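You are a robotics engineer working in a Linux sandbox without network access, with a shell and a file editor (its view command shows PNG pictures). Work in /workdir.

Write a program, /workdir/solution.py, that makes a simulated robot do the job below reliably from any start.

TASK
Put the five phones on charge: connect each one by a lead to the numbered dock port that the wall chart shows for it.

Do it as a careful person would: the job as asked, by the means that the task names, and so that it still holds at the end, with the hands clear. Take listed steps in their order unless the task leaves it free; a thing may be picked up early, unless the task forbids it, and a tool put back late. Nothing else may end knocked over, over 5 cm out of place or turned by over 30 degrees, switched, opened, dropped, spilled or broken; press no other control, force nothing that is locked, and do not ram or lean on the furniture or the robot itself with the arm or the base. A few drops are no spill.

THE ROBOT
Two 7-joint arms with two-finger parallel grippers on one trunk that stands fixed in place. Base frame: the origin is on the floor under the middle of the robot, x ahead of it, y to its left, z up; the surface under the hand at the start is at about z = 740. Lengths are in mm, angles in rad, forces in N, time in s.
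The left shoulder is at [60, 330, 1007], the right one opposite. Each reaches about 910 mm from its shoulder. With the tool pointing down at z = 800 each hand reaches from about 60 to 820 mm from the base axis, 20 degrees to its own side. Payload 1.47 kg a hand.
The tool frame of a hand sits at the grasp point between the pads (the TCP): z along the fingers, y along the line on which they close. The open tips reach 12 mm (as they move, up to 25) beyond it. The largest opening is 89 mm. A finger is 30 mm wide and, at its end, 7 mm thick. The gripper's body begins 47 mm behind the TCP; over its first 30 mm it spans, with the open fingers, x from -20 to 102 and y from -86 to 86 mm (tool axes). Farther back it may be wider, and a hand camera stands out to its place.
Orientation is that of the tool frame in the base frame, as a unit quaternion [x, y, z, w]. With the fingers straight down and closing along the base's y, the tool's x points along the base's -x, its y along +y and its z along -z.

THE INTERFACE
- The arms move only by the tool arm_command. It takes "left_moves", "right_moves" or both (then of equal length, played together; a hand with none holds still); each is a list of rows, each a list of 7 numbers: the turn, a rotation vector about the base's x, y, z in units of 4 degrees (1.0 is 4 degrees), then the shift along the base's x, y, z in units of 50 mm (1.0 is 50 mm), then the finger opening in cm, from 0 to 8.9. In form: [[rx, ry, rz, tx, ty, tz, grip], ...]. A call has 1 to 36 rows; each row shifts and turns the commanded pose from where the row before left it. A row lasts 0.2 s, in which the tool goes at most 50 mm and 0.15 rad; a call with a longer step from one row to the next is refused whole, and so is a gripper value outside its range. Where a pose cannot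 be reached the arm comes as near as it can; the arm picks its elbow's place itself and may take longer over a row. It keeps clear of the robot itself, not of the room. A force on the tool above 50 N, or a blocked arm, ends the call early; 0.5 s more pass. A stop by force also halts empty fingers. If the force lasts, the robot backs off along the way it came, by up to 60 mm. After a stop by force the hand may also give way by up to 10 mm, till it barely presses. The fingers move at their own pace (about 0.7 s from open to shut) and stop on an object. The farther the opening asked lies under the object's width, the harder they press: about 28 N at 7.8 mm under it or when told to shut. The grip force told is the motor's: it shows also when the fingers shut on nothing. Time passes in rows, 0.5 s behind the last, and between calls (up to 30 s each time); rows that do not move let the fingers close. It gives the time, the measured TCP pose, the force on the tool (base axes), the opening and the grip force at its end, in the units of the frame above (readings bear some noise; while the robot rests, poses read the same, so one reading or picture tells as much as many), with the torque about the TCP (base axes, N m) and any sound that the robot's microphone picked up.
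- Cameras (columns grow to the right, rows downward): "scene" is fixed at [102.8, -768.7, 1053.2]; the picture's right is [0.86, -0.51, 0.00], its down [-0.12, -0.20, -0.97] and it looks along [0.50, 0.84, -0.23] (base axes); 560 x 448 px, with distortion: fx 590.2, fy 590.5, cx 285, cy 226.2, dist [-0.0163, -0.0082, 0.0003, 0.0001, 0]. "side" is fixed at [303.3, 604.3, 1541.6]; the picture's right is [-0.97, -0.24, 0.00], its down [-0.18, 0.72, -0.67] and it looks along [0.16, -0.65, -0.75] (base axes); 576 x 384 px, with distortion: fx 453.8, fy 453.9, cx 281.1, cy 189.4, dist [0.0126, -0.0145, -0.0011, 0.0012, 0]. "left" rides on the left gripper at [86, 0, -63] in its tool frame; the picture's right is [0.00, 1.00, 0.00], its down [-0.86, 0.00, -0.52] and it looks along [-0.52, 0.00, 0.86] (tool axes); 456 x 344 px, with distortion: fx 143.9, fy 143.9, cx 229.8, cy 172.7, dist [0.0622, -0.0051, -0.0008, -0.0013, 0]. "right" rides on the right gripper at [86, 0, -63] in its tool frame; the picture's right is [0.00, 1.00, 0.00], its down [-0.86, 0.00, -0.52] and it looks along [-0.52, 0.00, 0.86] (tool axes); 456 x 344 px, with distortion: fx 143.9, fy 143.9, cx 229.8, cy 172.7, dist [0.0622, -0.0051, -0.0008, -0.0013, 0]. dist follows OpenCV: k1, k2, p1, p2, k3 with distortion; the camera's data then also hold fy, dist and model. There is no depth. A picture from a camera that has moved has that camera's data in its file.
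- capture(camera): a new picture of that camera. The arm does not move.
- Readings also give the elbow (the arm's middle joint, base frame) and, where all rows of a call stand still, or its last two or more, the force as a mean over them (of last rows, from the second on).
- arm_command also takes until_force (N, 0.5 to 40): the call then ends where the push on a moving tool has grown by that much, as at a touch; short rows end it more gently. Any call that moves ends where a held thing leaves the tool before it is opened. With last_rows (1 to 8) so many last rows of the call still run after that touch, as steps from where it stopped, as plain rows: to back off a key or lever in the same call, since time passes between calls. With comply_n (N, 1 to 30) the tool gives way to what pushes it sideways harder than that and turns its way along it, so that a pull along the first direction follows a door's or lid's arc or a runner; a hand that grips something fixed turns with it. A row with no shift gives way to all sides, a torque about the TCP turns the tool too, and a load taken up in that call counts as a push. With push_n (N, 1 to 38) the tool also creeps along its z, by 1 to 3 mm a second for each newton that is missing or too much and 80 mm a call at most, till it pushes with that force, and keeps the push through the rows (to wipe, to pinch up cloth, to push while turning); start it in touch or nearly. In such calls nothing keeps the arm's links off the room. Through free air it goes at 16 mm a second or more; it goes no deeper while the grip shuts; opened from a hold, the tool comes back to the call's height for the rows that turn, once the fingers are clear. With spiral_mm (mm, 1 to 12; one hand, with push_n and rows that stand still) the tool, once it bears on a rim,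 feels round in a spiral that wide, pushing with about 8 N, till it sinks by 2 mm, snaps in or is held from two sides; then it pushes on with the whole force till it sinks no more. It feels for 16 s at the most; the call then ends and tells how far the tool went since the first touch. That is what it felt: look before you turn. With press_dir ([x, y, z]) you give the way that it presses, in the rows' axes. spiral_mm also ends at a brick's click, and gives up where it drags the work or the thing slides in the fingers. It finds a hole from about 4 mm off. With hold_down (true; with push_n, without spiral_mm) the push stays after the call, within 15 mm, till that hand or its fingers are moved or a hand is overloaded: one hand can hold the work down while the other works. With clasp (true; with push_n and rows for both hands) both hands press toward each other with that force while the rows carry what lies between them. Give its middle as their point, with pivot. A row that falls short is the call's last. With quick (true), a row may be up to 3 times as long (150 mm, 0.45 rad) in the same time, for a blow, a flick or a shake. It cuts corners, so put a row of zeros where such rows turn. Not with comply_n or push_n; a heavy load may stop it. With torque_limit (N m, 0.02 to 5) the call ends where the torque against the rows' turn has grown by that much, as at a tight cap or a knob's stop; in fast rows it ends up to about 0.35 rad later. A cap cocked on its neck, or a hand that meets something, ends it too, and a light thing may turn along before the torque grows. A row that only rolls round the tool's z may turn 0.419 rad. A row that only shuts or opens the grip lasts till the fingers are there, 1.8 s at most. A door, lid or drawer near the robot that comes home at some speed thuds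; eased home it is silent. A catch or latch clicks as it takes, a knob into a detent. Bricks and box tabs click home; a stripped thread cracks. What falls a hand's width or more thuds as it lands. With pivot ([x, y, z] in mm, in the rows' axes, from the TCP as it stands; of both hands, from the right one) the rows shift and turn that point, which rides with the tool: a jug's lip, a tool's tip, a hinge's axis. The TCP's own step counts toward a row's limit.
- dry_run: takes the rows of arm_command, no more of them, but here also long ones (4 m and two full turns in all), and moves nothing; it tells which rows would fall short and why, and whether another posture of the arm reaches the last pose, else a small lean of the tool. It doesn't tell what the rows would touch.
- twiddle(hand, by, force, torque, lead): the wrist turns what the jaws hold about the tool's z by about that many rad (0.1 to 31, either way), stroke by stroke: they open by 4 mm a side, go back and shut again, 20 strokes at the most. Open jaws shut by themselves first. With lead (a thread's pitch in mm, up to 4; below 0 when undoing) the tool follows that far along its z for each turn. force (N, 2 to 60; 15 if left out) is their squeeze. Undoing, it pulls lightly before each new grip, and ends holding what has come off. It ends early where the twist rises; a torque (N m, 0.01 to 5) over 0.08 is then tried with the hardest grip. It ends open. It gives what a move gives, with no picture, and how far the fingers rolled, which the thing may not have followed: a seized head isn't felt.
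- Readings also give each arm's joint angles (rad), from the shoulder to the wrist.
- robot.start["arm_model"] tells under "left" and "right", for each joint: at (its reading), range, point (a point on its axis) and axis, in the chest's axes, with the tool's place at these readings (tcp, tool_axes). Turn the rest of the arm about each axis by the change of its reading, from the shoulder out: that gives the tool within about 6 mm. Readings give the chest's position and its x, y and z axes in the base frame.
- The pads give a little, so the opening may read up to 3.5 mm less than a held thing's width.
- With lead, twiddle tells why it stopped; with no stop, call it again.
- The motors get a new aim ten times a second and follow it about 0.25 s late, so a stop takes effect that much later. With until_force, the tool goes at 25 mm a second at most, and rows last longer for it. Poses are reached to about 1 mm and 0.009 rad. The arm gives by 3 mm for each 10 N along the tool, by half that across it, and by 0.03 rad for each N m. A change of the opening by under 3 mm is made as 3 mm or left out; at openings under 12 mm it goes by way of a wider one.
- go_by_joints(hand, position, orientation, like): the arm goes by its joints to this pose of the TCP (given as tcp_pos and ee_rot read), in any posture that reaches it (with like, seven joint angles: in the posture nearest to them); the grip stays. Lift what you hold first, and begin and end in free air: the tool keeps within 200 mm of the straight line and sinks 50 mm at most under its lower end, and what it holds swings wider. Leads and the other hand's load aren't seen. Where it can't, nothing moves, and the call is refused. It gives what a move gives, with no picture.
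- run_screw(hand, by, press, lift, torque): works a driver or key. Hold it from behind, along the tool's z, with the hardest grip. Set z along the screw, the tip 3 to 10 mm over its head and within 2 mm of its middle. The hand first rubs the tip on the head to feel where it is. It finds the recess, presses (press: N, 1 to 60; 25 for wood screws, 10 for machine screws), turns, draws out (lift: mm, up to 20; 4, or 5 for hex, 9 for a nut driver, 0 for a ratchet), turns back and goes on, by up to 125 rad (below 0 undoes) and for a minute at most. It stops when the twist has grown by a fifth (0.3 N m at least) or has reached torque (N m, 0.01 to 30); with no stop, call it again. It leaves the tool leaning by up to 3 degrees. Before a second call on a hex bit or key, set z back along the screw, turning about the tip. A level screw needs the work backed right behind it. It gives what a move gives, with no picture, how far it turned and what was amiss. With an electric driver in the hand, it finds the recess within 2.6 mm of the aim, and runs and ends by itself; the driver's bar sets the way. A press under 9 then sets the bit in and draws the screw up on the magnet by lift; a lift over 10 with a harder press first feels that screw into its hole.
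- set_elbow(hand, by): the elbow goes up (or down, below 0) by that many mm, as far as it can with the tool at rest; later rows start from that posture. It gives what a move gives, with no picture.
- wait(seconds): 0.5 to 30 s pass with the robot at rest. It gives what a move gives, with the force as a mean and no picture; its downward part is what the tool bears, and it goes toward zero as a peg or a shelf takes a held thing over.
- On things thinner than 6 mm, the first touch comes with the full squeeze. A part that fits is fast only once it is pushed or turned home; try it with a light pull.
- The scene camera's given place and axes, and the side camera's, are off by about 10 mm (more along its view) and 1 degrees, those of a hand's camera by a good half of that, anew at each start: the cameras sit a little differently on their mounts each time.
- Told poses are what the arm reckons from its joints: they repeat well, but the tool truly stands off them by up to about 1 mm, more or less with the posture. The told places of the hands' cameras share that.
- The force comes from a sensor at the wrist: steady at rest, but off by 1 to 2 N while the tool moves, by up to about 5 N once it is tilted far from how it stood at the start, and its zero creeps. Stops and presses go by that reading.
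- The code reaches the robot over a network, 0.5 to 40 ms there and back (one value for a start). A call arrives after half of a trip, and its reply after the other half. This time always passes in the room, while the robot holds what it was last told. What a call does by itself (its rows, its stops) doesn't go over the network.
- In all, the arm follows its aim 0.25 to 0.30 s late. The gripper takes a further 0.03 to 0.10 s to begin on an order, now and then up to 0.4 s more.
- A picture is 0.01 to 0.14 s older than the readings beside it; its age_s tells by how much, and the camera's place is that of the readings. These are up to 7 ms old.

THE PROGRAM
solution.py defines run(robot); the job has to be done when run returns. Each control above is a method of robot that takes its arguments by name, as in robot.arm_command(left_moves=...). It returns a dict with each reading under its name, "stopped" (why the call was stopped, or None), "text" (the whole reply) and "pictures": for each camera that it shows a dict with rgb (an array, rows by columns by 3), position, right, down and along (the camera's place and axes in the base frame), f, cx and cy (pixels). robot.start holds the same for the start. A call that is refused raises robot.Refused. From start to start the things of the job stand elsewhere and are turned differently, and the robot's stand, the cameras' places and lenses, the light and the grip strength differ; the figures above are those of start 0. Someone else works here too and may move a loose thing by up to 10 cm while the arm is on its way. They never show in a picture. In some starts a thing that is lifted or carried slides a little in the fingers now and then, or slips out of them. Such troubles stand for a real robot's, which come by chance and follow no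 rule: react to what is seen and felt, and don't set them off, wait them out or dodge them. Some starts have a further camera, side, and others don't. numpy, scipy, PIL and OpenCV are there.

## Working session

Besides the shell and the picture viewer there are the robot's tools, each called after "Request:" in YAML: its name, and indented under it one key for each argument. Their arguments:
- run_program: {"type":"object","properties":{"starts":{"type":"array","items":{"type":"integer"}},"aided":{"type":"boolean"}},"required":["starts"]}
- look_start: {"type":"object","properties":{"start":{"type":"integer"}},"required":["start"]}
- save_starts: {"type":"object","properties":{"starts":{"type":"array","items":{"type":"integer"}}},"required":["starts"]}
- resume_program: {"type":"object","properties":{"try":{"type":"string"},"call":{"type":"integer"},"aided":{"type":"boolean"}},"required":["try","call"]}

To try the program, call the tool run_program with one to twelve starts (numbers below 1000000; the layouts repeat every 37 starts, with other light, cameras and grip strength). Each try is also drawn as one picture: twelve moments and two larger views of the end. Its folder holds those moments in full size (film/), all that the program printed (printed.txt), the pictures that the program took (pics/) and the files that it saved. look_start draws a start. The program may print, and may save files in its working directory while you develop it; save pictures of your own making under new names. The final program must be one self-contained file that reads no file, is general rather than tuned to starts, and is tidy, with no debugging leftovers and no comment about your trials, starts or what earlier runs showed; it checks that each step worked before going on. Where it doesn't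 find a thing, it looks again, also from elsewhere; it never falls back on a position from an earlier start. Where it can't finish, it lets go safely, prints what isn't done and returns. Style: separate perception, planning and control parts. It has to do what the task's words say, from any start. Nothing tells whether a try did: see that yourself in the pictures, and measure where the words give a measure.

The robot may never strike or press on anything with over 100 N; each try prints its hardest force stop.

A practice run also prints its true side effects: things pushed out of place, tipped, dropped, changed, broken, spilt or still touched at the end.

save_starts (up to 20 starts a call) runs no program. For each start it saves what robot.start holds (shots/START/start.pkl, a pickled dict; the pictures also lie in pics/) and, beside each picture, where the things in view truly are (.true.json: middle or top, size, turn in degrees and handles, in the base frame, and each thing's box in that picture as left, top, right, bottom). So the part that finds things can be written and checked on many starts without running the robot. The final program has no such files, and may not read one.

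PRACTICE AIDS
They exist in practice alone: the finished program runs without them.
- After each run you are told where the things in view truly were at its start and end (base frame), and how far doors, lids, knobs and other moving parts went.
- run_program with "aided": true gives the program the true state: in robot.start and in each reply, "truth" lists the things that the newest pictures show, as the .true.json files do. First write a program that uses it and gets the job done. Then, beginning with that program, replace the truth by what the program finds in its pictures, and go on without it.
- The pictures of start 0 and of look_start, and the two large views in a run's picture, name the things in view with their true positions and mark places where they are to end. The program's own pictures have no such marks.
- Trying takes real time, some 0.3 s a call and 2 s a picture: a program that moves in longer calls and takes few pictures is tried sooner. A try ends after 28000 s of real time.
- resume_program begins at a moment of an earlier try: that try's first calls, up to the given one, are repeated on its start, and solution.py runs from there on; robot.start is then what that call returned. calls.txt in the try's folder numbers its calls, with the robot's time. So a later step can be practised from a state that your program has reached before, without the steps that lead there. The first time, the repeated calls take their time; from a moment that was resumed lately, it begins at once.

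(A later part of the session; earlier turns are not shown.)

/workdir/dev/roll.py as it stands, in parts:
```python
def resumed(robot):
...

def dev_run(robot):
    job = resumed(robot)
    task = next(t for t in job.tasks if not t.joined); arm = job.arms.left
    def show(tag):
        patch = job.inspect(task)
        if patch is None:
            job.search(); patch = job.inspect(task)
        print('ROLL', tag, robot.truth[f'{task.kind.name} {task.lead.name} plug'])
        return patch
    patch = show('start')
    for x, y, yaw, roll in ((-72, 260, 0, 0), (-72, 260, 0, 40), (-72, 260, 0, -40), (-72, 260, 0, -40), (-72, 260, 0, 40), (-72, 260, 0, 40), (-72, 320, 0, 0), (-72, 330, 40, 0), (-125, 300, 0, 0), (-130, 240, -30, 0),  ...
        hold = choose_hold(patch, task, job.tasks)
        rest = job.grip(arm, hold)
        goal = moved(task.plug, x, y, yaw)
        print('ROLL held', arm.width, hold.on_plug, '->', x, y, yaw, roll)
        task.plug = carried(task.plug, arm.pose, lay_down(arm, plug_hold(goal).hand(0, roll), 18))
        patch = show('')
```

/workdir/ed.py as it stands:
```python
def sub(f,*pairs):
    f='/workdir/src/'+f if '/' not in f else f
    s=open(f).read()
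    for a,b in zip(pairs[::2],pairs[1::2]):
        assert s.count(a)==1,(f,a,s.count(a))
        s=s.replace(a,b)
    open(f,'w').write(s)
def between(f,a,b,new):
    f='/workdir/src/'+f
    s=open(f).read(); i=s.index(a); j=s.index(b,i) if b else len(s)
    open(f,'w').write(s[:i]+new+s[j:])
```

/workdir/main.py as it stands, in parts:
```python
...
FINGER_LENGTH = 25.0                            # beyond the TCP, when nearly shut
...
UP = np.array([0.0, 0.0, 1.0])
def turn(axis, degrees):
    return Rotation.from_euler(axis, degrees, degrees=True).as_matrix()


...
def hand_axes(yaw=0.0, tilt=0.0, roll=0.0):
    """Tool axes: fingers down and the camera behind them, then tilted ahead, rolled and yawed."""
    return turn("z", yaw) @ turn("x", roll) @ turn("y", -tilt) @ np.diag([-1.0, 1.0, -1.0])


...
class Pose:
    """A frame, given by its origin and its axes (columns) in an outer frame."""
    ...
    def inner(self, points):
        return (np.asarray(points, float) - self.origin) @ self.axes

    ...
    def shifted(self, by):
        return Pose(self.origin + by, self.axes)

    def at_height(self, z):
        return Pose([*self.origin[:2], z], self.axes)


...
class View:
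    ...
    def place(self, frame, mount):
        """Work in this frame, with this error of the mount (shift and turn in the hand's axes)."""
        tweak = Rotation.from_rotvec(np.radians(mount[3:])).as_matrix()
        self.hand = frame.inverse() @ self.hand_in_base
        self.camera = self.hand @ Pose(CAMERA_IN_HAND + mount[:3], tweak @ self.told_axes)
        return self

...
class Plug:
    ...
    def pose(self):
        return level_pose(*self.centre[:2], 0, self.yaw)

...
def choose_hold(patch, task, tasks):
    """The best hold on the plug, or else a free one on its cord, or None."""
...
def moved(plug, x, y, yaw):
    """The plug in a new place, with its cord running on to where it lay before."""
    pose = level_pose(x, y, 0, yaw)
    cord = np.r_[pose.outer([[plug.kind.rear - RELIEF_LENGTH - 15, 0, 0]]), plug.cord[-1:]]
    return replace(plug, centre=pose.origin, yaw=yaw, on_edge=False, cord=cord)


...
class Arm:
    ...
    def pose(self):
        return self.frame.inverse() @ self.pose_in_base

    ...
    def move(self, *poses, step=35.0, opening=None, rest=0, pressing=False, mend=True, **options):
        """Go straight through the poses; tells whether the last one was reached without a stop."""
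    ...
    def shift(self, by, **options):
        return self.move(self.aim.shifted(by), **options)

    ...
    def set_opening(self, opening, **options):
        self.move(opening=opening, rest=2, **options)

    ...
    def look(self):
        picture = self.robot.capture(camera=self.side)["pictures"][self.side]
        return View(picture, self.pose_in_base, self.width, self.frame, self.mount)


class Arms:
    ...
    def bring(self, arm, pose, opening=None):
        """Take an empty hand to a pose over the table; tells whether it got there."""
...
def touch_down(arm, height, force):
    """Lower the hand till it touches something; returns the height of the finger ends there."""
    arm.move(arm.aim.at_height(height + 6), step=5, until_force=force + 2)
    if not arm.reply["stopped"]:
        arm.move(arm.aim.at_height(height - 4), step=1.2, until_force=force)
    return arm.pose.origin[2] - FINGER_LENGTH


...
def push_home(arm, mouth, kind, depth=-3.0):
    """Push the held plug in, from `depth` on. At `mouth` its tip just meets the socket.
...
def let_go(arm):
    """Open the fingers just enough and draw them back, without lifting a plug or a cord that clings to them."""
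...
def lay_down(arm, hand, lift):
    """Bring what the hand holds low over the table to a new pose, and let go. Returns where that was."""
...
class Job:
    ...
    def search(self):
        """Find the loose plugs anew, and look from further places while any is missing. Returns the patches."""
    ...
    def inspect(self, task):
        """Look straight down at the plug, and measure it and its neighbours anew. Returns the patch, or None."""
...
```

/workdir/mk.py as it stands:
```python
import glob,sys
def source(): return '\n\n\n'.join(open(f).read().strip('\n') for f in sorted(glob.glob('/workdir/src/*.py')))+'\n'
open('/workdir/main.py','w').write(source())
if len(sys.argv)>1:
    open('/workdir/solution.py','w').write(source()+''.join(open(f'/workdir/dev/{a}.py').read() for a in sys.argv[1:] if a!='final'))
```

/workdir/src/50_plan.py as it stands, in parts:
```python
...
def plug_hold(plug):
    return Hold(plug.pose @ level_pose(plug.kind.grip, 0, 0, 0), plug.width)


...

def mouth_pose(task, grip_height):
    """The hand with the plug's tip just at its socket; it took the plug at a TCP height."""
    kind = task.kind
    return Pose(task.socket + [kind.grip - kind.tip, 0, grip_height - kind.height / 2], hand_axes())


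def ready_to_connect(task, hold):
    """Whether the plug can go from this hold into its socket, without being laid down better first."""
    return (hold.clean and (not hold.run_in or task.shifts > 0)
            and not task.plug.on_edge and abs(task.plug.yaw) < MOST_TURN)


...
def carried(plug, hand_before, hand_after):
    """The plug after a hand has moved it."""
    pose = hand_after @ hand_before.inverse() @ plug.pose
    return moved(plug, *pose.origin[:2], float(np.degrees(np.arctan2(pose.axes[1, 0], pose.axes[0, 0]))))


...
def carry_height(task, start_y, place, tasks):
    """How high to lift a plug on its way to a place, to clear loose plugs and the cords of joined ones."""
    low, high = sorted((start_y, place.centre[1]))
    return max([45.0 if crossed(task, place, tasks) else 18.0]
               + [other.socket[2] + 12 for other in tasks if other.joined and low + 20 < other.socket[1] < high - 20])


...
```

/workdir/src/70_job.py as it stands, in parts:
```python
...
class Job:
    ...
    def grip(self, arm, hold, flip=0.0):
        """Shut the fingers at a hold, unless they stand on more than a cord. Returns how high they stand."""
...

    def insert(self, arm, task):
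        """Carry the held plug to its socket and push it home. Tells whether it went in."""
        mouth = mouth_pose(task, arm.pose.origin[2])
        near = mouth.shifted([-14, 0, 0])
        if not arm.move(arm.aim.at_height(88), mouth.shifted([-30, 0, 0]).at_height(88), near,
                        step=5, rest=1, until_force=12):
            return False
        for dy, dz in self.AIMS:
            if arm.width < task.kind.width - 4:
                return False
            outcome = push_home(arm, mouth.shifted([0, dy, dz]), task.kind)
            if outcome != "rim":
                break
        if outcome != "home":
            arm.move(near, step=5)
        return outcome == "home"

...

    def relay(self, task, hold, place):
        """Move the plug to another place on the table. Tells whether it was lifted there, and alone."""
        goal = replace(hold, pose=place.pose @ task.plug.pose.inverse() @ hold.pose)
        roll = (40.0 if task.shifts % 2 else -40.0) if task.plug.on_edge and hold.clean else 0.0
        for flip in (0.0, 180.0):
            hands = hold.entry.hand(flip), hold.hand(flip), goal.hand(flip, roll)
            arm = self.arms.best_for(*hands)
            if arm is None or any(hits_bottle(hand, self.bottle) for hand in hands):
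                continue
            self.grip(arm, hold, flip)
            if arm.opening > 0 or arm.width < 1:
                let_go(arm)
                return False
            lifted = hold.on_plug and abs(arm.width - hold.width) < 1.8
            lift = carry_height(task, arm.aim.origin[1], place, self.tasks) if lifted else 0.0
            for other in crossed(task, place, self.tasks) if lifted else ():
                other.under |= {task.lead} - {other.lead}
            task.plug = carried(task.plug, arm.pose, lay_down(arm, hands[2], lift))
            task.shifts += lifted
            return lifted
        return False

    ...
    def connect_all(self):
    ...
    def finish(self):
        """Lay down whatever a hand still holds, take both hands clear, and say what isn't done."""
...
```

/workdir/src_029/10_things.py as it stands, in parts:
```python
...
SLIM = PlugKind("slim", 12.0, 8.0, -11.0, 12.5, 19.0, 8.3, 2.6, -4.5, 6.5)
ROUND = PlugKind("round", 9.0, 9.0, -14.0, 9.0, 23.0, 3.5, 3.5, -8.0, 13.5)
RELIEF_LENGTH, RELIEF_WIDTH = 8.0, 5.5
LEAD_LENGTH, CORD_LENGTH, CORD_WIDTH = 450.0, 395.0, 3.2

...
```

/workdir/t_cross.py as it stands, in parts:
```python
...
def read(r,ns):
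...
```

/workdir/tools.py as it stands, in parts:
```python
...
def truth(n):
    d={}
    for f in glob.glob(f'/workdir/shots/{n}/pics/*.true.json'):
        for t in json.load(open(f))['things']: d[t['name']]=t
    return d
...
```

```bash
cd /workdir && cat > e1.py <<'E'
from ed import *
sub('10_things.py','''RELIEF_LENGTH, RELIEF_WIDTH = 8.0, 5.5
''','''BEVEL_WIDTH = 11.3                              # of a slim plug, from one bevel to the opposite one
RELIEF_LENGTH, RELIEF_WIDTH = 8.0, 5.5
''')
between('50_plan.py','def mouth_pose(','def ready_to_connect','''def mouth_pose(task, grip_height, roll=0.0):
    """The hand with the plug's tip just at its socket. It took the plug at a TCP height: flat, or on a bevel."""
    kind = task.kind
    offset = [kind.grip - kind.tip, 0, grip_height - (BEVEL_WIDTH if roll else kind.height) / 2]
    return Pose(task.socket + turn("x", roll) @ offset, hand_axes(0, 0, roll))


def insertion_rolls(kind, held_width):
    """The rolls of the hand at which the held plug may be level. A twisted cord can keep a slim plug on a bevel."""
    return (45.0, -45.0, 0.0) if kind is SLIM and held_width < BEVEL_WIDTH + 0.4 else (0.0,)


def release_roll(task, width):
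    """The roll of the hand that makes a plug of this width, if it is on its edge, fall flat when let go."""
    on_edge = task.kind is not ROUND and abs(width - task.kind.height) < 2.2
    return on_edge * (40.0 if (task.shifts + task.setbacks) % 2 else -40.0)


''')
between('70_job.py','    def insert(self','    def relay(self','''    def insert(self, arm, task, mouth):
        """Carry the held plug to its socket and push it home. Tells whether it went in."""
        near = mouth.shifted([-14, 0, 0])
        if not arm.move(arm.aim.at_height(88), mouth.shifted([-30, 0, 0]).at_height(88), near,
                        step=5, rest=1, until_force=12):
            return False
        for dy, dz in self.AIMS:
            if arm.width < task.kind.width - 4:
                return False
            outcome = push_home(arm, mouth.shifted([0, dy, dz]), task.kind)
            if outcome != "rim":
                break
        if outcome != "home":
            arm.move(near, step=5)
        return outcome == "home"

    def connect(self, arm, task, hold, fallback):
        """Take the plug and put it into its socket, or else lay it at a place. Tells whether it went in."""
        rest = self.grip(arm, hold)
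        taken = arm.pose
        if rest < 1.8 and abs(arm.width - task.kind.width) < 1.8:
            mouths = [mouth_pose(task, taken.origin[2], roll) for roll in insertion_rolls(task.kind, arm.width)]
            task.joined = any(arm.width > 2 and self.insert(arm, task, mouth) for mouth in mouths)
        if task.joined or arm.opening > 0 or arm.width < 2:
            let_go(arm)
        else:
            hand = plug_hold(fallback).hand(roll=release_roll(task, arm.width))
            lift = carry_height(task, arm.aim.origin[1], fallback, self.tasks)
            task.plug = carried(task.plug, taken, lay_down(arm, hand, lift))
        if task.joined:
            task.plug, self.doubted = None, []
        return task.joined

''')
sub('70_job.py','''        roll = (40.0 if task.shifts % 2 else -40.0) if task.plug.on_edge and hold.clean else 0.0
''','''        roll = release_roll(task, hold.width) if hold.clean else 0.0
''')
s=open('/workdir/dev/roll.py').read()
s=s[:s.index('def dev_run')]+'''def dev_run(robot):
    job = resumed(robot)
    job.connect_all()
    job.finish()
'''
open('/workdir/dev/roll.py','w').write(s)
E
python e1.py && python mk.py dbg roll wrap && python -c "import solution" && python tmp/lint.py
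```

```text
unused ['_', '__iter__', '__matmul__', '__post_init__', '__str__', 'run']
1936 Counter({100: 48, 105: 45, 110: 31, 115: 21, 120: 2})
```

Request:
resume_program:
  try: "030_start269"
  call: 744
  aided: true

```text
start 269: the program ran to its end; ended at 1629 s after 190 calls; force stops 0; side effects: none; picture: runs/032_start269/film.png
truly, at the start (base frame, mm): white charging lead middle [348.0, 118.0, 743.0]; wide white plug middle [463.0, 141.0, 745.0], turned -91.0 degrees; slim white plug middle [461.0, 92.0, 744.0], turned -91.0 degrees; black charging lead middle [416.0, 121.0, 743.0]; wide black plug middle [530.0, 96.0, 744.0], turned -113.0 degrees; slim black plug middle [508.0, 46.0, 744.0], turned -115.0 degrees; purple charging lead middle [436.0, -43.0, 743.0]; wide purple plug middle [536.0, -15.0, 744.0], turned -68.0 degrees; slim purple plug middle [556.0, -65.0, 744.0], turned -68.0 degrees; pink charging lead middle [367.0, -84.0, 742.0]; wide pink plug middle [473.0, -31.0, 744.0], turned -77.0 degrees; slim pink plug middle [485.0, -84.0, 744.0], turned -77.0 degrees; grey charging lead middle [371.0, -303.0, 742.0]; wide grey plug middle [445.0, -212.0, 744.0], turned -53.0 degrees; round grey plug middle [482.0, -253.0, 744.0], turned -53.0 degrees; screen spray middle [362.0, 267.0, 793.0], turned -90.0 degrees
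truly, at the end (base frame, mm): white charging lead middle [509.0, -32.0, 762.0]; wide white plug middle [584.0, -165.0, 759.0], turned -91.0 degrees; slim white plug middle [588.0, 95.0, 789.0], turned -89.0 degrees; black charging lead middle [494.0, 120.0, 762.0]; wide black plug middle [584.0, 43.0, 760.0], turned -91.0 degrees; slim black plug middle [587.0, 199.0, 789.0], turned -90.0 degrees; purple charging lead middle [483.0, 88.0, 757.0]; wide purple plug middle [584.0, 147.0, 760.0], turned -89.0 degrees; slim purple plug middle [588.0, -9.0, 789.0], turned -90.0 degrees; pink charging lead middle [491.0, -172.0, 758.0]; wide pink plug middle [584.0, -268.0, 760.0], turned -90.0 degrees; slim pink plug middle [587.0, -113.0, 788.0], turned -89.0 degrees; grey charging lead middle [485.0, -162.0, 754.0]; wide grey plug middle [584.0, -61.0, 760.0], turned -89.0 degrees; round grey plug middle [591.0, -217.0, 789.0], turned -90.0 degrees; swab tube middle [362.0, 433.0, 780.0], turned -90.0 degrees
```

```bash
cd /workdir && sed -n '/^TASK/,$p' runs/032_start269/log.txt | cut -c1-200 | head -130
```

```text
TASK black lead's slim plug into phone 1 from the left None
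   #74 arm l t1438 [593.7, 238.3, 847.0] [36.0, 11.9, 0.0] F [-0.5, -0.7, -0.5] w 17.9 q -2.1 
   #75 shot 27 left inspect
INSPECT True [-40.1 273. ] 35  0.82 err [-2.4  1.1] -179 [738.0, 753.0]
   #76 arm l t1440 [553.9, 209.9, 842.2] [34.9, -0.0, 0.1] F [-0.2, -0.4, -0.3] w 17.9 q -2.0 
   #77 arm l t1444 [554.4, 209.9, 773.4] [34.9, -0.0, 0.1] F [-0.2, -0.7, 0.1] w 17.9 q -1.9 
   #78 arm l t1446 [554.3, 210.1, 766.1] [34.9, -0.0, 0.1] F [-0.2, -0.2, 0.1] w 17.9 q -1.9 TOUCH
   #79 arm l t1447 [554.3, 209.9, 767.3] [34.9, -0.0, 0.1] F [-0.2, -0.5, -0.3] w 17.9 q -1.9 
   #80 arm l t1448 [554.3, 210.0, 767.2] [34.9, -0.0, 0.1] F [-0.2, -0.4, -0.17] w 11.3 q -1.9 
GRIP black lead's slim plug into phone 1 from the left rest -1.9 width 11.3 crowding 0 run [0. 0.]
   #81 arm l t1454 [562.5, 185.9, 805.5] [-0.1, 0.0, 44.9] F [-1.8, 0.2, 1.1] w 11.3 q -2.1 
   #82 arm l t1456 [572.8, 186.0, 805.6] [-0.1, 0.0, 44.9] F [-1.82, 0.11, 0.82] w 11.3 q -2.1 
   #83 arm l t1457 [576.7, 185.3, 804.9] [-0.1, 0.0, 44.9] F [-1.83, 0.05, 0.9] w 11.3 q -2.1 
   #84 arm l t1459 [578.9, 185.4, 803.8] [-0.1, 0.3, 44.9] F [-4.55, -0.15, 0.09] w 11.3 q -2.1 
   #85 arm l t1460 [579.4, 185.3, 803.7] [-0.0, 0.5, 45.0] F [-8.65, -0.01, 1.43] w 11.3 q -2.1 
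   #86 arm l t1462 [580.2, 184.9, 803.8] [0.2, 0.8, 45.0] F [-15.11, 0.33, 3.2] w 11.3 q -2.1 
   #87 arm l t1464 [581.2, 184.6, 803.9] [0.2, 1.0, 45.2] F [-17.78, 0.95, 2.86] w 11.3 q -2.1 
   #88 arm l t1465 [581.6, 184.4, 803.9] [0.5, 1.4, 45.3] F [-25.43, 1.48, 5.35] w 11.3 q -2.1 
   #89 arm l t1467 [582.4, 184.2, 803.8] [0.6, 1.7, 45.4] F [-29.96, 0.42, 5.19] w 11.3 q -2.2 
   #90 arm l t1468 [582.9, 184.2, 803.9] [0.6, 2.2, 45.6] F [-36.93, 2.11, 5.97] w 11.3 q -2.2 
   #91 arm l t1470 [583.0, 184.2, 804.0] [0.6, 2.6, 45.6] F [-42.78, 2.53, 7.42] w 11.3 q -2.2 
   #92 arm l t1472 [581.8, 184.5, 803.4] [0.1, 0.2, 45.2] F [-4.86, 0.25, 1.29] w 11.3 q -2.1 
   #93 arm l t1473 [581.1, 184.8, 803.4] [-0.3, -0.4, 44.9] F [-1.5, -0.1, 0.5] w 11.3 q -2.1 TOUCH
PUSH jammed black lead's slim plug into phone 1 from the left (0, 0) [ 5.  -1.  -1.4]
   #94 arm l t1475 [561.7, 185.8, 804.9] [0.1, 0.1, 45.0] F [-1.9, 0.5, 0.8] w 11.3 q -2.1 
   #95 arm l t1481 [563.4, 212.1, 805.1] [-0.4, 0.3, -45.0] F [1.1, -0.9, -1.4] w 11.3 q -2.9 
   #96 arm l t1482 [573.3, 212.3, 805.1] [-0.4, 0.3, -45.0] F [1.06, -0.64, -1.44] w 11.3 q -2.9 
   #97 arm l t1484 [577.8, 212.7, 805.1] [-0.4, 0.3, -45.0] F [1.1, -0.72, -1.68] w 11.3 q -2.9 
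   #98 arm l t1486 [580.1, 212.3, 805.0] [-0.4, 0.4, -45.0] F [0.81, -0.62, -1.54] w 11.3 q -2.9 
   #99 arm l t1487 [580.9, 211.6, 804.6] [-0.8, 0.7, -45.0] F [-4.56, 0.42, -0.26] w 11.3 q -2.9 
   #100 arm l t1489 [581.0, 211.6, 804.7] [-1.0, 0.8, -45.0] F [-9.86, 1.95, 0.24] w 11.3 q -2.9 
   #101 arm l t1490 [581.2, 211.7, 804.8] [-1.4, 1.0, -45.1] F [-16.73, 2.65, 2.0] w 11.3 q -2.9 
   #102 arm l t1492 [581.7, 211.4, 804.5] [-1.7, 1.4, -45.1] F [-21.68, 3.78, 1.91] w 11.3 q -2.9 
   #103 arm l t1493 [582.4, 211.1, 804.4] [-2.0, 1.6, -45.1] F [-23.8, 1.69, 0.3] w 11.3 q -2.9 
   #104 arm l t1495 [583.8, 210.2, 803.5] [-2.4, 1.9, -45.2] F [-25.67, -0.99, -0.49] w 11.3 q -2.9 
   #105 arm l t1496 [584.4, 210.0, 803.6] [-2.5, 2.1, -45.1] F [-31.13, 2.07, 1.59] w 10.8 q -2.9 
   #106 arm l t1498 [584.7, 210.0, 803.7] [-2.8, 2.6, -45.2] F [-37.42, 2.38, 1.94] w 10.8 q -2.9 
   #107 arm l t1500 [583.7, 209.5, 803.3] [-0.7, 0.6, -45.0] F [-2.77, -0.22, -1.79] w 10.8 q -2.9 
   #108 arm l t1502 [574.4, 210.0, 804.5] [-0.4, 0.3, -45.1] F [1.1, -0.6, -1.7] w 10.8 q -2.9 
PUSH jammed black lead's slim plug into phone 1 from the left (0, 0) [-1.7 -3.  -0.3]
   #109 arm l t1503 [562.3, 212.9, 805.8] [-0.4, 0.3, -45.1] F [1.0, -0.8, -1.7] w 10.8 q -2.9 
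   #110 arm l t1508 [562.8, 198.9, 812.4] [-0.1, 0.6, 0.2] F [-0.4, -0.4, -0.3] w 10.8 q -2.4 
   #111 arm l t1509 [573.4, 199.2, 812.3] [-0.1, 0.6, 0.2] F [-0.15, -0.45, -0.21] w 10.8 q -2.4 
   #112 arm l t1511 [576.8, 199.4, 812.3] [-0.1, 0.6, 0.2] F [-0.21, -0.35, -0.1] w 10.8 q -2.4 
   #113 arm l t1512 [580.1, 199.1, 812.8] [-0.1, 0.6, 0.2] F [-0.29, -0.51, -0.25] w 10.8 q -2.4 
   #114 arm l t1514 [582.8, 199.2, 812.2] [-0.1, 0.7, 0.2] F [-1.74, -0.49, -0.19] w 10.8 q -2.4 
   #115 arm l t1515 [582.9, 198.8, 812.0] [-0.2, 1.0, 0.2] F [-8.28, 0.18, 1.76] w 10.8 q -2.4 
   #116 arm l t1517 [583.1, 198.4, 811.7] [-0.2, 1.5, 0.3] F [-15.26, 1.84, 3.41] w 10.8 q -2.4 
   #117 arm l t1518 [583.2, 198.5, 811.7] [-0.3, 1.8, 0.1] F [-20.58, 1.05, 3.78] w 10.8 q -2.4 
   #118 arm l t1520 [585.4, 197.8, 810.9] [-0.5, 1.8, -0.0] F [-18.17, -1.59, -0.74] w 8.5 q -2.4 
   #119 arm l t1522 [585.6, 197.7, 810.9] [-0.5, 2.3, 0.1] F [-26.03, 0.61, 2.29] w 8.1 q -2.4 
   #120 arm l t1523 [586.4, 198.1, 810.4] [-0.5, 2.6, 0.2] F [-31.92, 1.62, 4.23] w 8.1 q -2.4 
   #121 arm l t1525 [586.8, 198.2, 810.2] [-0.6, 2.9, 0.3] F [-34.92, 1.23, 2.79] w 8.1 q -2.4 
   #122 arm l t1526 [586.9, 198.2, 810.2] [-0.6, 3.2, 0.3] F [-40.61, 1.71, 5.11] w 8.1 q -2.4 
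   #123 arm l t1528 [586.1, 198.1, 809.6] [0.0, 0.7, 0.0] F [-3.26, -0.07, -1.46] w 8.1 q -2.4 
   #124 arm l t1530 [572.7, 198.3, 810.6] [0.0, 0.5, 0.0] F [-0.6, -0.4, -0.1] w 8.1 q -2.4 
PUSH jammed black lead's slim plug into phone 1 from the left (0, 0) [-3.4 -1.1 -1.5]
   #125 arm l t1532 [562.5, 198.9, 812.8] [0.0, 0.5, 0.0] F [-0.2, -0.2, -0.1] w 8.1 q -2.4 
   #126 arm l t1534 [521.3, 215.4, 813.0] [-0.1, 0.1, -40.0] F [1.1, -0.9, -1.4] w 8.1 q -2.8 
   #127 arm l t1536 [521.4, 215.0, 773.6] [-0.0, 0.1, -39.9] F [1.1, -0.8, -1.6] w 8.1 q -2.8 
   #128 arm l t1538 [521.3, 215.5, 766.2] [-0.0, 0.1, -39.9] F [1.2, -0.6, -1.1] w 8.1 q -2.8 TOUCH
   #129 arm l t1540 [521.4, 215.4, 766.5] [-0.4, 0.5, -39.9] F [0.37, -0.95, 0.67] w 14.0 q -2.8 
   #130 arm l t1540 [521.3, 221.0, 773.1] [-0.4, 0.5, -39.9] F [0.9, -0.8, -1.6] w 14.0 q -2.8 
   #131 arm l t1545 [519.0, 283.3, 847.8] [-0.4, 0.4, -39.9] F [1.3, -0.8, -1.5] w 22.1 q -2.8 
   #132 arm l t1547 [558.5, 153.7, 877.8] [-0.0, 15.4, -0.2] F [-0.8, -0.7, -0.9] w 22.1 q -2.4 
   #133 shot 28 left survey
   #134 arm l t1549 [558.1, 14.2, 877.0] [0.1, 15.5, -0.3] F [-0.8, -0.5, -0.8] w 22.1 q -2.2 
   #135 shot 29 left survey
   #136 arm l t1550 [557.9, 13.7, 941.8] [-0.0, 15.5, -0.4] F [-0.6, -0.6, -1.1] w 22.1 q -2.3 
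   #137 go_ l t1554 [329.5, 500.1, 1020.2] [29.9, -0.1, -0.0] F [-0.2, -0.1, -0.6] w 22.1 q [-2.3, 1.2, 2.3, 2.3, -0.8, 1.8, -2.4] 
   #138 go_ r t1556 [556.9, -125.3, 939.5] [-0.0, 15.1, -0.2] F [-0.2, 0.0, 0.2] w 23.9 q [-0.3, 0.7, 1.0, 1.5, -0.4, 1.5, -2.5] 
   #139 arm r t1558 [556.1, -125.5, 874.1] [-0.0, 15.2, -0.1] F [-0.3, 0.0, 0.4] w 23.9 q -2.5 
   #140 shot 30 right survey
   #141 arm r t1560 [557.4, -265.6, 874.2] [0.2, 15.1, 0.0] F [-0.5, 0.3, 0.8] w 23.9 q -2.7 
   #142 shot 31 right survey
STATE blS -78,254,52
TASK black lead's slim plug into phone 1 from the left None
   #143 arm r t1561 [557.2, -266.1, 939.0] [0.1, 14.9, 0.0] F [-0.3, -0.2, 0.3] w 23.9 q -2.8 
   #144 go_ r t1564 [329.5, -500.2, 1020.3] [-29.8, -0.3, -0.1] F [-0.1, 0.0, 0.1] w 23.9 q [-2.3, 1.2, 2.3, 2.3, -0.8, 1.8, -2.3] 
   #145 go_ l t1566 [554.2, 223.1, 942.2] [39.9, 12.1, 0.2] F [-0.2, -0.1, -0.7] w 22.1 q [-0.8, 0.5, 1.2, 1.8, -0.3, 1.3, -2.0] 
   #146 arm l t1568 [553.4, 222.8, 847.3] [39.9, 12.1, 0.2] F [-0.3, -0.3, -0.5] w 17.9 q -2.0 
   #147 shot 32 left inspect
INSPECT True [-77.2 256.7] 51  0.87 err [-1.7  0.4] 0 [740.0, 750.0]
   #148 arm l t1570 [517.2, 193.1, 842.2] [50.9, 0.1, 0.0] F [0.1, -0.1, 0.2] w 17.9 q -1.6 
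   #149 arm l t1573 [518.0, 192.4, 773.2] [50.9, 0.3, -0.0] F [0.3, -0.2, -0.1] w 17.9 q -1.5 
   #150 arm l t1576 [517.8, 192.7, 766.0] [50.9, 0.3, -0.0] F [-0.2, -0.5, 0.1] w 17.9 q -1.5 TOUCH
   #151 arm l t1576 [517.8, 192.8, 767.0] [50.9, 0.3, -0.0] F [-0.1, -0.5, -0.1] w 17.9 q -1.5 
   #152 arm l t1578 [517.8, 192.8, 766.9] [50.9, 0.3, -0.0] F [-0.09, -0.33, -0.03] w 12.4 q -1.5 
GRIP black lead's slim plug into phone 1 from the left rest -1.0 width 12.4 crowding 0 run [0. 0.]
   #153 arm l t1584 [561.3, 199.3, 811.4] [0.3, -0.2, -0.2] F [0.3, -0.5, -0.3] w 12.4 q -2.4 
   #154 arm l t1585 [572.4, 199.0, 811.5] [-0.1, -0.2, -0.1] F [0.03, -0.54, -0.23] w 12.4 q -2.4 
   #155 arm l t1587 [576.7, 199.3, 811.6] [-0.1, -0.1, -0.1] F [-0.22, -0.26, 0.31] w 12.4 q -2.4 
   #156 arm l t1588 [578.4, 199.0, 812.3] [-0.1, -0.1, -0.1] F [-2.84, 0.13, 1.95] w 12.4 q -2.4 
   #157 arm l t1590 [579.3, 198.7, 812.7] [-0.2, 0.3, -0.0] F [-7.87, 0.93, 3.28] w 12.4 q -2.4 
   #158 arm l t1591 [579.5, 198.8, 812.8] [-0.3, 0.7, -0.0] F [-13.26, 1.43, 3.72] w 12.4 q -2.4 
   #159 arm l t1593 [581.6, 199.6, 812.5] [-0.3, 0.9, -0.0] F [-17.32, 1.83, 4.71] w 12.4 q -2.4 
   #160 arm l t1594 [581.8, 199.6, 812.7] [-0.5, 1.4, -0.0] F [-20.01, 0.91, 3.78] w 12.4 q -2.4 
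   #161 arm l t1596 [585.3, 199.7, 812.6] [-0.5, 1.4, -0.1] F [-17.97, -1.11, 0.21] w 12.4 q -2.4 heard: snap
   #162 arm l t1598 [584.8, 199.9, 812.6] [-0.1, -0.1, -0.1] F [-0.86, -0.44, -1.73] w 12.4 q -2.4 
SEATED black lead's slim plug into phone 1 from the left (0, 0) [8.7 0.5 0.8]
   #163 arm l t1599 [585.3, 199.8, 813.0] [-0.1, -0.1, -0.1] F [-0.31, -0.32, -0.52] w 18.4 q -2.4 
   #164 arm l t1600 [585.0, 199.7, 822.3] [-0.1, -0.1, -0.1] F [-0.2, -0.4, -0.2] w 18.4 q -2.4 
   #165 arm l t1602 [581.5, 200.1, 847.2] [-0.1, -0.1, -0.1] F [-0.1, -0.3, -0.1] w 26.5 q -2.4 
   #166 arm l t1603 [652.2, 199.2, 852.6] [-0.0, 11.7, -0.2] F [-0.5, -0.6, -0.6] w 26.5 q -2.6 
   #167 shot 33 left look_at_joint
JOINT black slim [-2.8 -0.2] 0.0 0.62
   #168 arm l t1604 [652.6, 147.3, 852.2] [-0.0, 11.6, -0.1] F [-0.5, -0.6, -0.5] w 26.5 q -2.5 
   #169 shot 34 left look_at_joint
JOINT purple wide [-0.8  1. ] 0.0 0.72
   #170 arm l t1606 [652.5, 95.6, 852.5] [-0.0, 11.6, -0.2] F [-0.6, -0.8, -0.1] w 26.5 q -2.5 
   #171 shot 35 left look_at_joint
JOINT white slim [-1.8 -0. ] 2.0 0.65
   #172 arm l t1608 [651.8, 43.9, 852.2] [-0.0, 11.7, -0.2] F [-1.0, -0.6, -0.3] w 26.5 q -2.5 
   #173 shot 36 left look_at_joint
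JOINT black wide [-2.  0.] 0.0 0.7
   #174 arm l t1609 [637.7, 21.3, 852.5] [-0.0, 11.6, -0.2] F [-0.7, -0.4, -0.1] w 26.5 q -2.4 
   #175 shot 37 left look_at_joint
JOINT purple slim [-2.2  0.5] -2.0 0.55
   #176 arm l t1611 [597.7, 21.5, 942.3] [-0.0, 11.6, -0.2] F [-0.7, -0.1, -0.5] w 26.5 q -2.4 
   #177 go_ l t1614 [329.7, 499.8, 1020.0] [30.0, 0.1, 0.0] F [-0.1, -0.6, 0.1] w 26.5 q [-2.3, 1.2, 2.3, 2.3, -0.8, 1.8, -2.3] 
   #178 go_ r t1618 [611.4, -59.6, 938.9] [0.1, 12.0, -0.2] F [-0.5, -0.1, -0.2] w 23.9 q [-0.0, 0.9, 1.0, 1.0, -0.6, 1.7, -2.4] 
   #179 arm r t1619 [651.2, -59.5, 848.2] [0.2, 12.1, -0.1] F [-0.4, 0.5, 0.3] w 23.9 q -2.5 
   #180 shot 38 right look_at_joint
JOINT grey wide [0.5 0.8] 0.0 0.69
   #181 arm r t1620 [651.1, -112.0, 849.1] [0.1, 12.0, -0.1] F [-0.1, 0.0, 0.0] w 23.9 q -2.5 
   #182 shot 39 right look_at_joint
JOINT pink slim [1.8 0.8] 0.0 0.72
   #183 arm r t1622 [652.0, -164.0, 849.2] [0.1, 12.0, -0.1] F [0.1, 0.1, 0.5] w 23.9 q -2.6 
   #184 shot 40 right look_at_joint
JOINT white wide [1.3 0.7] -2.0 0.82
```

Request:
resume_program:
  try: "030_start269"
  call: 845
  aided: true

```text
start 269: the program ran to its end; ended at 2179 s after 427 calls; force stops 0; side effects: none; picture: runs/033_start269/film.png
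truly, at the start (base frame, mm): white charging lead middle [348.0, 118.0, 743.0]; wide white plug middle [463.0, 141.0, 745.0], turned -91.0 degrees; slim white plug middle [461.0, 92.0, 744.0], turned -91.0 degrees; black charging lead middle [416.0, 121.0, 743.0]; wide black plug middle [530.0, 96.0, 744.0], turned -113.0 degrees; slim black plug middle [508.0, 46.0, 744.0], turned -115.0 degrees; purple charging lead middle [436.0, -43.0, 743.0]; wide purple plug middle [536.0, -15.0, 744.0], turned -68.0 degrees; slim purple plug middle [556.0, -65.0, 744.0], turned -68.0 degrees; pink charging lead middle [367.0, -84.0, 742.0]; wide pink plug middle [473.0, -31.0, 744.0], turned -77.0 degrees; slim pink plug middle [485.0, -84.0, 744.0], turned -77.0 degrees; grey charging lead middle [371.0, -303.0, 742.0]; wide grey plug middle [445.0, -212.0, 744.0], turned -53.0 degrees; round grey plug middle [482.0, -253.0, 744.0], turned -53.0 degrees; screen spray middle [362.0, 267.0, 793.0], turned -90.0 degrees
truly, at the end (base frame, mm): white charging lead middle [509.0, -32.0, 763.0]; wide white plug middle [584.0, -165.0, 760.0], turned -91.0 degrees; slim white plug middle [588.0, 95.0, 789.0], turned -89.0 degrees; black charging lead middle [494.0, 120.0, 762.0]; wide black plug middle [584.0, 43.0, 760.0], turned -90.0 degrees; slim black plug middle [588.0, 200.0, 789.0], turned -90.0 degrees; purple charging lead middle [483.0, 88.0, 757.0]; wide purple plug middle [584.0, 147.0, 760.0], turned -88.0 degrees; slim purple plug middle [588.0, -9.0, 789.0], turned -90.0 degrees; pink charging lead middle [491.0, -172.0, 758.0]; wide pink plug middle [584.0, -268.0, 760.0], turned -90.0 degrees; slim pink plug middle [587.0, -113.0, 788.0], turned -89.0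 degrees; grey charging lead middle [485.0, -162.0, 754.0]; wide grey plug middle [584.0, -61.0, 760.0], turned -89.0 degrees; round grey plug middle [591.0, -217.0, 789.0], turned -90.0 degrees; swab tube middle [362.0, 433.0, 780.0], turned -90.0 degrees
```

Request:
resume_program:
  try: "030_start269"
  call: 1571
  aided: true

```text
start 269: the program ran to its end; ended at 3121 s after 284 calls; force stops 0; side effects: none; picture: runs/034_start269/film.png
truly, at the start (base frame, mm): white charging lead middle [348.0, 118.0, 743.0]; wide white plug middle [463.0, 141.0, 745.0], turned -91.0 degrees; slim white plug middle [461.0, 92.0, 744.0], turned -91.0 degrees; black charging lead middle [416.0, 121.0, 743.0]; wide black plug middle [530.0, 96.0, 744.0], turned -113.0 degrees; slim black plug middle [508.0, 46.0, 744.0], turned -115.0 degrees; purple charging lead middle [436.0, -43.0, 743.0]; wide purple plug middle [536.0, -15.0, 744.0], turned -68.0 degrees; slim purple plug middle [556.0, -65.0, 744.0], turned -68.0 degrees; pink charging lead middle [367.0, -84.0, 742.0]; wide pink plug middle [473.0, -31.0, 744.0], turned -77.0 degrees; slim pink plug middle [485.0, -84.0, 744.0], turned -77.0 degrees; grey charging lead middle [371.0, -303.0, 742.0]; wide grey plug middle [445.0, -212.0, 744.0], turned -53.0 degrees; round grey plug middle [482.0, -253.0, 744.0], turned -53.0 degrees; screen spray middle [362.0, 267.0, 793.0], turned -90.0 degrees
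truly, at the end (base frame, mm): white charging lead middle [509.0, -32.0, 763.0]; wide white plug middle [584.0, -164.0, 760.0], turned -91.0 degrees; slim white plug middle [588.0, 95.0, 789.0], turned -89.0 degrees; black charging lead middle [494.0, 119.0, 762.0]; wide black plug middle [584.0, 43.0, 760.0], turned -91.0 degrees; slim black plug middle [588.0, 199.0, 789.0], turned -90.0 degrees; purple charging lead middle [483.0, 88.0, 757.0]; wide purple plug middle [584.0, 146.0, 760.0], turned -87.0 degrees; slim purple plug middle [588.0, -9.0, 789.0], turned -91.0 degrees; pink charging lead middle [491.0, -172.0, 758.0]; wide pink plug middle [584.0, -268.0, 760.0], turned -90.0 degrees; slim pink plug middle [587.0, -113.0, 788.0], turned -89.0 degrees; grey charging lead middle [485.0, -162.0, 754.0]; wide grey plug middle [584.0, -61.0, 760.0], turned -89.0 degrees; round grey plug middle [591.0, -217.0, 789.0], turned -90.0 degrees; swab tube middle [362.0, 433.0, 780.0], turned -90.0 degrees
```

```bash
cd /workdir; for r in 033 034; do echo == $r; sed -n '/^TASK/,$p' runs/${r}_start269/log.txt | grep -v "^   #\|^JOINT\|^STATE" | sed "s/black lead's slim plug into phone 1 from the left//" | cut -c1-160; done
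```

```text
== 033
TASK  None
INSPECT True [-76.  274.7] 39  0.81 err [-1.4  1.4] -179 [739.0, 753.0]
GRIP  rest 1.4 width 11.3 crowding 0 run [0. 0.]
PUSH jammed  (0, 0) [ 3.9  1.5 -0.3]
PUSH rim  (-2.8, 0) [-3.2 -2.9 -0.3]
PUSH jammed  (0, -1.4) [-3.7 -0.4 -3.4]
TASK  None
INSPECT True [-71.4 257.3] 28  0.75 err [-1.1  1.3] -180 [739.0, 754.0]
GRIP  rest 1.0 width 11.3 crowding 0 run [0. 0.]
PUSH jammed  (0, 0) [-3.3  0.   0.6]
PUSH jammed  (0, 1.4) [-3.  -1.4  0.4]
PUSH jammed  (0, 0) [-2.9 -0.4 -4.5]
TASK  None
INSPECT True [-80.5 294. ] 39  0.76 err [-1.2  0.8] -180 [739.0, 754.0]
GRIP  rest 0.2 width 11.3 crowding 0 run [0. 0.]
PUSH jammed  (0, 0) [-3.2 -0.3 -1.5]
PUSH jammed  (0, 0) [-3.4  0.4 -1.4]
PUSH jammed  (0, 0) [-3.4  0.1 -2.1]
TASK  None
INSPECT True [-80.7 262.2] 49  0.89 err [-1.   0.7] 0 [740.0, 748.0]
GRIP  rest 0.0 width 12.4 crowding 0 run [0. 0.]
SEATED  (0, 0) [ 6.7 -0.   0.3]
REAL 882 cpu 16
== 034
TASK  None
INSPECT True [-74.1 268. ] 25 EDGE 0.94 err [-0.9  1.1] -178 [739.0, 754.0]
RELAY to [-72. 276.   0.]   rest 0.1 width 10.8 crowding 0 run [0. 0.]
TASK  None
INSPECT True [-70.8 263.8] 24 EDGE 0.93 err [-1.6  0.5] -179 [739.0, 754.0]
RELAY to [-72. 276.   0.]   rest 0.2 width 10.8 crowding 0 run [0. 0.]
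TASK  None
INSPECT True [-74.4 299.3] 39 EDGE 0.92 err [-2.   0.8] -179 [739.0, 754.0]
RELAY to [-72. 276.   0.]   rest 0.3 width 10.8 crowding 0 run [0. 0.]
TASK  None
INSPECT True [-69.5 290.2] 35 EDGE 0.91 err [-1.2  1.4] -178 [739.0, 754.0]
RELAY to [-72. 276.   0.]   rest -0.3 width 8.1 crowding 0 run [0. 0.]
TASK  None
INSPECT True [-76.2 293.9] 43  0.76 err [-1.1  0.6] -179 [739.0, 754.0]
GRIP  rest 0.1 width 11.3 crowding 0 run [0. 0.]
PUSH jammed  (0, 0) [-3.3  0.7 -1.6]
PUSH jammed  (0, 0) [-2.9  0.2 -0.2]
PUSH jammed  (0, 0) [-4.1 -0.7 -3.1]
TASK  None
INSPECT True [-76.9 261.9] 50  0.87 err [-1.2  1. ] 0 [740.0, 748.0]
GRIP  rest 0.1 width 12.4 crowding 0 run [0. 0.]
SEATED  (0, 0) [ 8.3 -0.2  0.4]
REAL 462 cpu 17
```

```bash
cd /workdir && cp dev/roll.py dev/roll2.py && python - <<'E'
s=open('/workdir/dev/roll2.py').read()
s=s[:s.index('def dev_run')]+'''def dev_run(robot):
    job = resumed(robot)
    task = next(t for t in job.tasks if not t.joined); arm = job.arms.left
    name = f'{task.kind.name} {task.lead.name} plug'
    def show(tag):
        patch = job.inspect(task)
        if patch is None:
            job.search(); patch = job.inspect(task)
        print('ROLL', tag, robot.truth[name])
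        return patch
    patch = show('start')
    hold = choose_hold(patch, task, job.tasks); job.grip(arm, hold); taken = arm.pose
    for roll in (0, 20, 30, 38, 45, 52, 60, 45):
        m = mouth_pose(task, taken.origin[2], roll or 1e-6).shifted([-30, 0, 25])
        arm.move(arm.aim.at_height(88), m, step=5, rest=2, until_force=12)
        robot.truth.pop(name); arm.look()
        if name not in robot.truth: robot.capture(camera='scene')
        t = robot.truth.setdefault(name, None)
        print('ROLL hand', roll, arm.width, t and (arm.frame.inner(t['centre']) - task.socket - [-49, 0, 25], t['yaw'], t['foot_top_z']))
    task.plug = carried(task.plug, taken, lay_down(arm, plug_hold(moved(task.plug, -72, 270, 0)).hand(), 18))
    for pre, post in ((-20, 45), (20, -45), (-28, 45), (28, -45)):
        patch = show('')
        hold = plug_hold(task.plug)
        job.arms.bring(arm, hold.hand(0, pre).shifted([0, 0, 70]), opening=16.5)
        arm.move(hold.hand(0, pre).shifted(hold.pose.axes @ [0, -25 * np.sin(np.radians(pre)), 20]), step=8)
        touch_down(arm, FINGER_LENGTH, 3.0); arm.shift(0.5 * UP); arm.set_opening(0)
        print('ROLL held', pre, post, arm.width, arm.pose.origin[2])
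        if arm.width < 2: let_go(arm); continue
        task.plug = carried(task.plug, arm.pose, lay_down(arm, plug_hold(moved(task.plug, -72, 270, 20)).hand(0, post), 18))
    show('end')
'''
open('/workdir/dev/roll2.py','w').write(s)
E
python mk.py dbg roll2 wrap && python -c "import solution"
```

```text
(no output)
```

Request:
resume_program:
  try: "030_start269"
  call: 845
  aided: true

```text
start 269: the program ran to its end; ended at 1730 s after 158 calls; force stops 0; side effects: none; picture: runs/035_start269/film.png
truly, at the start (base frame, mm): white charging lead middle [348.0, 118.0, 743.0]; wide white plug middle [463.0, 141.0, 745.0], turned -91.0 degrees; slim white plug middle [461.0, 92.0, 744.0], turned -91.0 degrees; black charging lead middle [416.0, 121.0, 743.0]; wide black plug middle [530.0, 96.0, 744.0], turned -113.0 degrees; slim black plug middle [508.0, 46.0, 744.0], turned -115.0 degrees; purple charging lead middle [436.0, -43.0, 743.0]; wide purple plug middle [536.0, -15.0, 744.0], turned -68.0 degrees; slim purple plug middle [556.0, -65.0, 744.0], turned -68.0 degrees; pink charging lead middle [367.0, -84.0, 742.0]; wide pink plug middle [473.0, -31.0, 744.0], turned -77.0 degrees; slim pink plug middle [485.0, -84.0, 744.0], turned -77.0 degrees; grey charging lead middle [371.0, -303.0, 742.0]; wide grey plug middle [445.0, -212.0, 744.0], turned -53.0 degrees; round grey plug middle [482.0, -253.0, 744.0], turned -53.0 degrees; screen spray middle [362.0, 267.0, 793.0], turned -90.0 degrees
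truly, at the end (base frame, mm): white charging lead middle [510.0, -33.0, 763.0]; wide white plug middle [584.0, -165.0, 759.0], turned -91.0 degrees; slim white plug middle [588.0, 95.0, 789.0], turned -89.0 degrees; black charging lead middle [457.0, 95.0, 761.0]; wide black plug middle [584.0, 43.0, 760.0], turned -91.0 degrees; slim black plug middle [534.0, 188.0, 746.0], turned 114.0 degrees; purple charging lead middle [482.0, 84.0, 755.0]; wide purple plug middle [584.0, 147.0, 759.0], turned -89.0 degrees; slim purple plug middle [588.0, -9.0, 789.0], turned -90.0 degrees; pink charging lead middle [491.0, -172.0, 758.0]; wide pink plug middle [584.0, -268.0, 760.0], turned -90.0 degrees; slim pink plug middle [587.0, -113.0, 788.0], turned -89.0 degrees; grey charging lead middle [485.0, -162.0, 754.0]; wide grey plug middle [584.0, -61.0, 760.0], turned -89.0 degrees; round grey plug middle [591.0, -217.0, 789.0], turned -90.0 degrees; blue cased phone middle [683.0, 199.0, 789.0], turned -90.0 degrees
```

```bash
cd /workdir && grep "^ROLL\|^INSPECT\|Error\|line " runs/035_start269/log.txt | cut -c1-200; python mk.py final
```

```text
INSPECT True [-75.8 274.7] 39  0.81 err [-1.5  1.4] -179 [739.0, 753.0]
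ROLL start {'name': 'slim black plug', 'centre': [521.0, 215.0, 746.0], 'size': [12.0, 8.0, 38.0], 'yaw': 130.0, 'tilt': 90, 'foot_top_z': [739.0, 753.0]}
ROLL hand 0 11.3 (array([-2.9, -0.1,  1.2]), 90.0, [806.0, 821.0])
ROLL hand 20 11.3 (array([-1.9, -1.1,  1.2]), 90.0, [808.0, 820.0])
ROLL hand 30 11.3 (array([-1.9, -1.1,  1.2]), 90.0, [808.0, 820.0])
ROLL hand 38 11.3 (array([-1.9, -1.1,  1.2]), 90.0, [809.0, 819.0])
ROLL hand 45 11.3 (array([-0.9, -1.1,  2.2]), 90.0, [811.0, 819.0])
ROLL hand 52 11.3 (array([-1.9, -2.1,  2.2]), 90.0, [810.0, 819.0])
ROLL hand 60 11.3 (array([-0.9, -2.1,  1.2]), 90.0, [809.0, 819.0])
ROLL hand 45 11.3 (array([-1.9, -2.1,  2.2]), 90.0, [811.0, 819.0])
INSPECT True [-69.3 269.4] 30  0.79 err [-1.2  1.2] -179 [739.0, 753.0]
ROLL  {'name': 'slim black plug', 'centre': [528.0, 210.0, 746.0], 'size': [12.0, 8.0, 38.0], 'yaw': 121.0, 'tilt': 90, 'foot_top_z': [739.0, 753.0]}
ROLL held -20 45 12.4 29.892745131223705
INSPECT True [-76.9 289.7] 40  0.85 err [-2.   0.6] -179 [738.0, 753.0]
ROLL  {'name': 'slim black plug', 'centre': [520.0, 229.0, 746.0], 'size': [12.0, 8.0, 38.0], 'yaw': 131.0, 'tilt': 90, 'foot_top_z': [738.0, 753.0]}
ROLL held 20 -45 8.7 30.09274513122375
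INSPECT True [-63.6 248.4] 22  0.74 err [-1.4  0.1] -180 [739.0, 754.0]
ROLL  {'name': 'slim black plug', 'centre': [534.0, 188.0, 746.0], 'size': [12.0, 8.0, 38.0], 'yaw': 112.0, 'tilt': 90, 'foot_top_z': [739.0, 754.0]}
ROLL held -28 45 11.5 30.59274513122375
INSPECT True [-77.5 289.6] 39  0.85 err [-0.8  1.1] -179 [738.0, 753.0]
ROLL  {'name': 'slim black plug', 'centre': [520.0, 230.0, 746.0], 'size': [12.0, 8.0, 38.0], 'yaw': 130.0, 'tilt': 90, 'foot_top_z': [738.0, 753.0]}
ROLL held 28 -45 8.1 29.59274513122375
INSPECT True [-63.2 247.4] 23  0.71 err [-1.4  1.1] -179 [739.0, 754.0]
ROLL end {'name': 'slim black plug', 'centre': [534.0, 188.0, 746.0], 'size': [12.0, 8.0, 38.0], 'yaw': 114.0, 'tilt': 90, 'foot_top_z': [739.0, 754.0]}
```

```bash
cd /workdir && cat > e1.py <<'E'
from ed import *
sub('10_things.py','''BEVEL_WIDTH = 11.3                              # of a slim plug, from one bevel to the opposite one
''','''BEVEL_WIDTH, BEVEL_HEIGHT = 11.3, 14.5          # of a slim plug that lies on one of its bevels
''')
sub('50_plan.py','(BEVEL_WIDTH if roll else','(BEVEL_HEIGHT if roll else')
E
python e1.py && python mk.py dbg roll wrap && python -c "import solution"
```

```text
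(no output)
```

Request:
resume_program:
  try: "030_start269"
  call: 845
  aided: true

```text
start 269: the program ran to its end; ended at 1658 s after 115 calls; force stops 0; side effects: none; picture: runs/036_start269/film.png
truly, at the start (base frame, mm): white charging lead middle [348.0, 118.0, 743.0]; wide white plug middle [463.0, 141.0, 745.0], turned -91.0 degrees; slim white plug middle [461.0, 92.0, 744.0], turned -91.0 degrees; black charging lead middle [416.0, 121.0, 743.0]; wide black plug middle [530.0, 96.0, 744.0], turned -113.0 degrees; slim black plug middle [508.0, 46.0, 744.0], turned -115.0 degrees; purple charging lead middle [436.0, -43.0, 743.0]; wide purple plug middle [536.0, -15.0, 744.0], turned -68.0 degrees; slim purple plug middle [556.0, -65.0, 744.0], turned -68.0 degrees; pink charging lead middle [367.0, -84.0, 742.0]; wide pink plug middle [473.0, -31.0, 744.0], turned -77.0 degrees; slim pink plug middle [485.0, -84.0, 744.0], turned -77.0 degrees; grey charging lead middle [371.0, -303.0, 742.0]; wide grey plug middle [445.0, -212.0, 744.0], turned -53.0 degrees; round grey plug middle [482.0, -253.0, 744.0], turned -53.0 degrees; screen spray middle [362.0, 267.0, 793.0], turned -90.0 degrees
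truly, at the end (base frame, mm): white charging lead middle [510.0, -33.0, 762.0]; wide white plug middle [584.0, -165.0, 759.0], turned -91.0 degrees; slim white plug middle [588.0, 95.0, 789.0], turned -89.0 degrees; black charging lead middle [482.0, 127.0, 765.0]; wide black plug middle [584.0, 43.0, 760.0], turned -90.0 degrees; slim black plug middle [587.0, 199.0, 789.0], turned 90.0 degrees; purple charging lead middle [483.0, 87.0, 757.0]; wide purple plug middle [584.0, 147.0, 760.0], turned -89.0 degrees; slim purple plug middle [588.0, -9.0, 789.0], turned -90.0 degrees; pink charging lead middle [491.0, -172.0, 758.0]; wide pink plug middle [584.0, -268.0, 760.0], turned -90.0 degrees; slim pink plug middle [587.0, -113.0, 788.0], turned -89.0 degrees; grey charging lead middle [485.0, -162.0, 754.0]; wide grey plug middle [584.0, -61.0, 760.0], turned -89.0 degrees; round grey plug middle [591.0, -217.0, 789.0], turned -90.0 degrees; swab tube middle [362.0, 433.0, 780.0], turned -90.0 degrees
```

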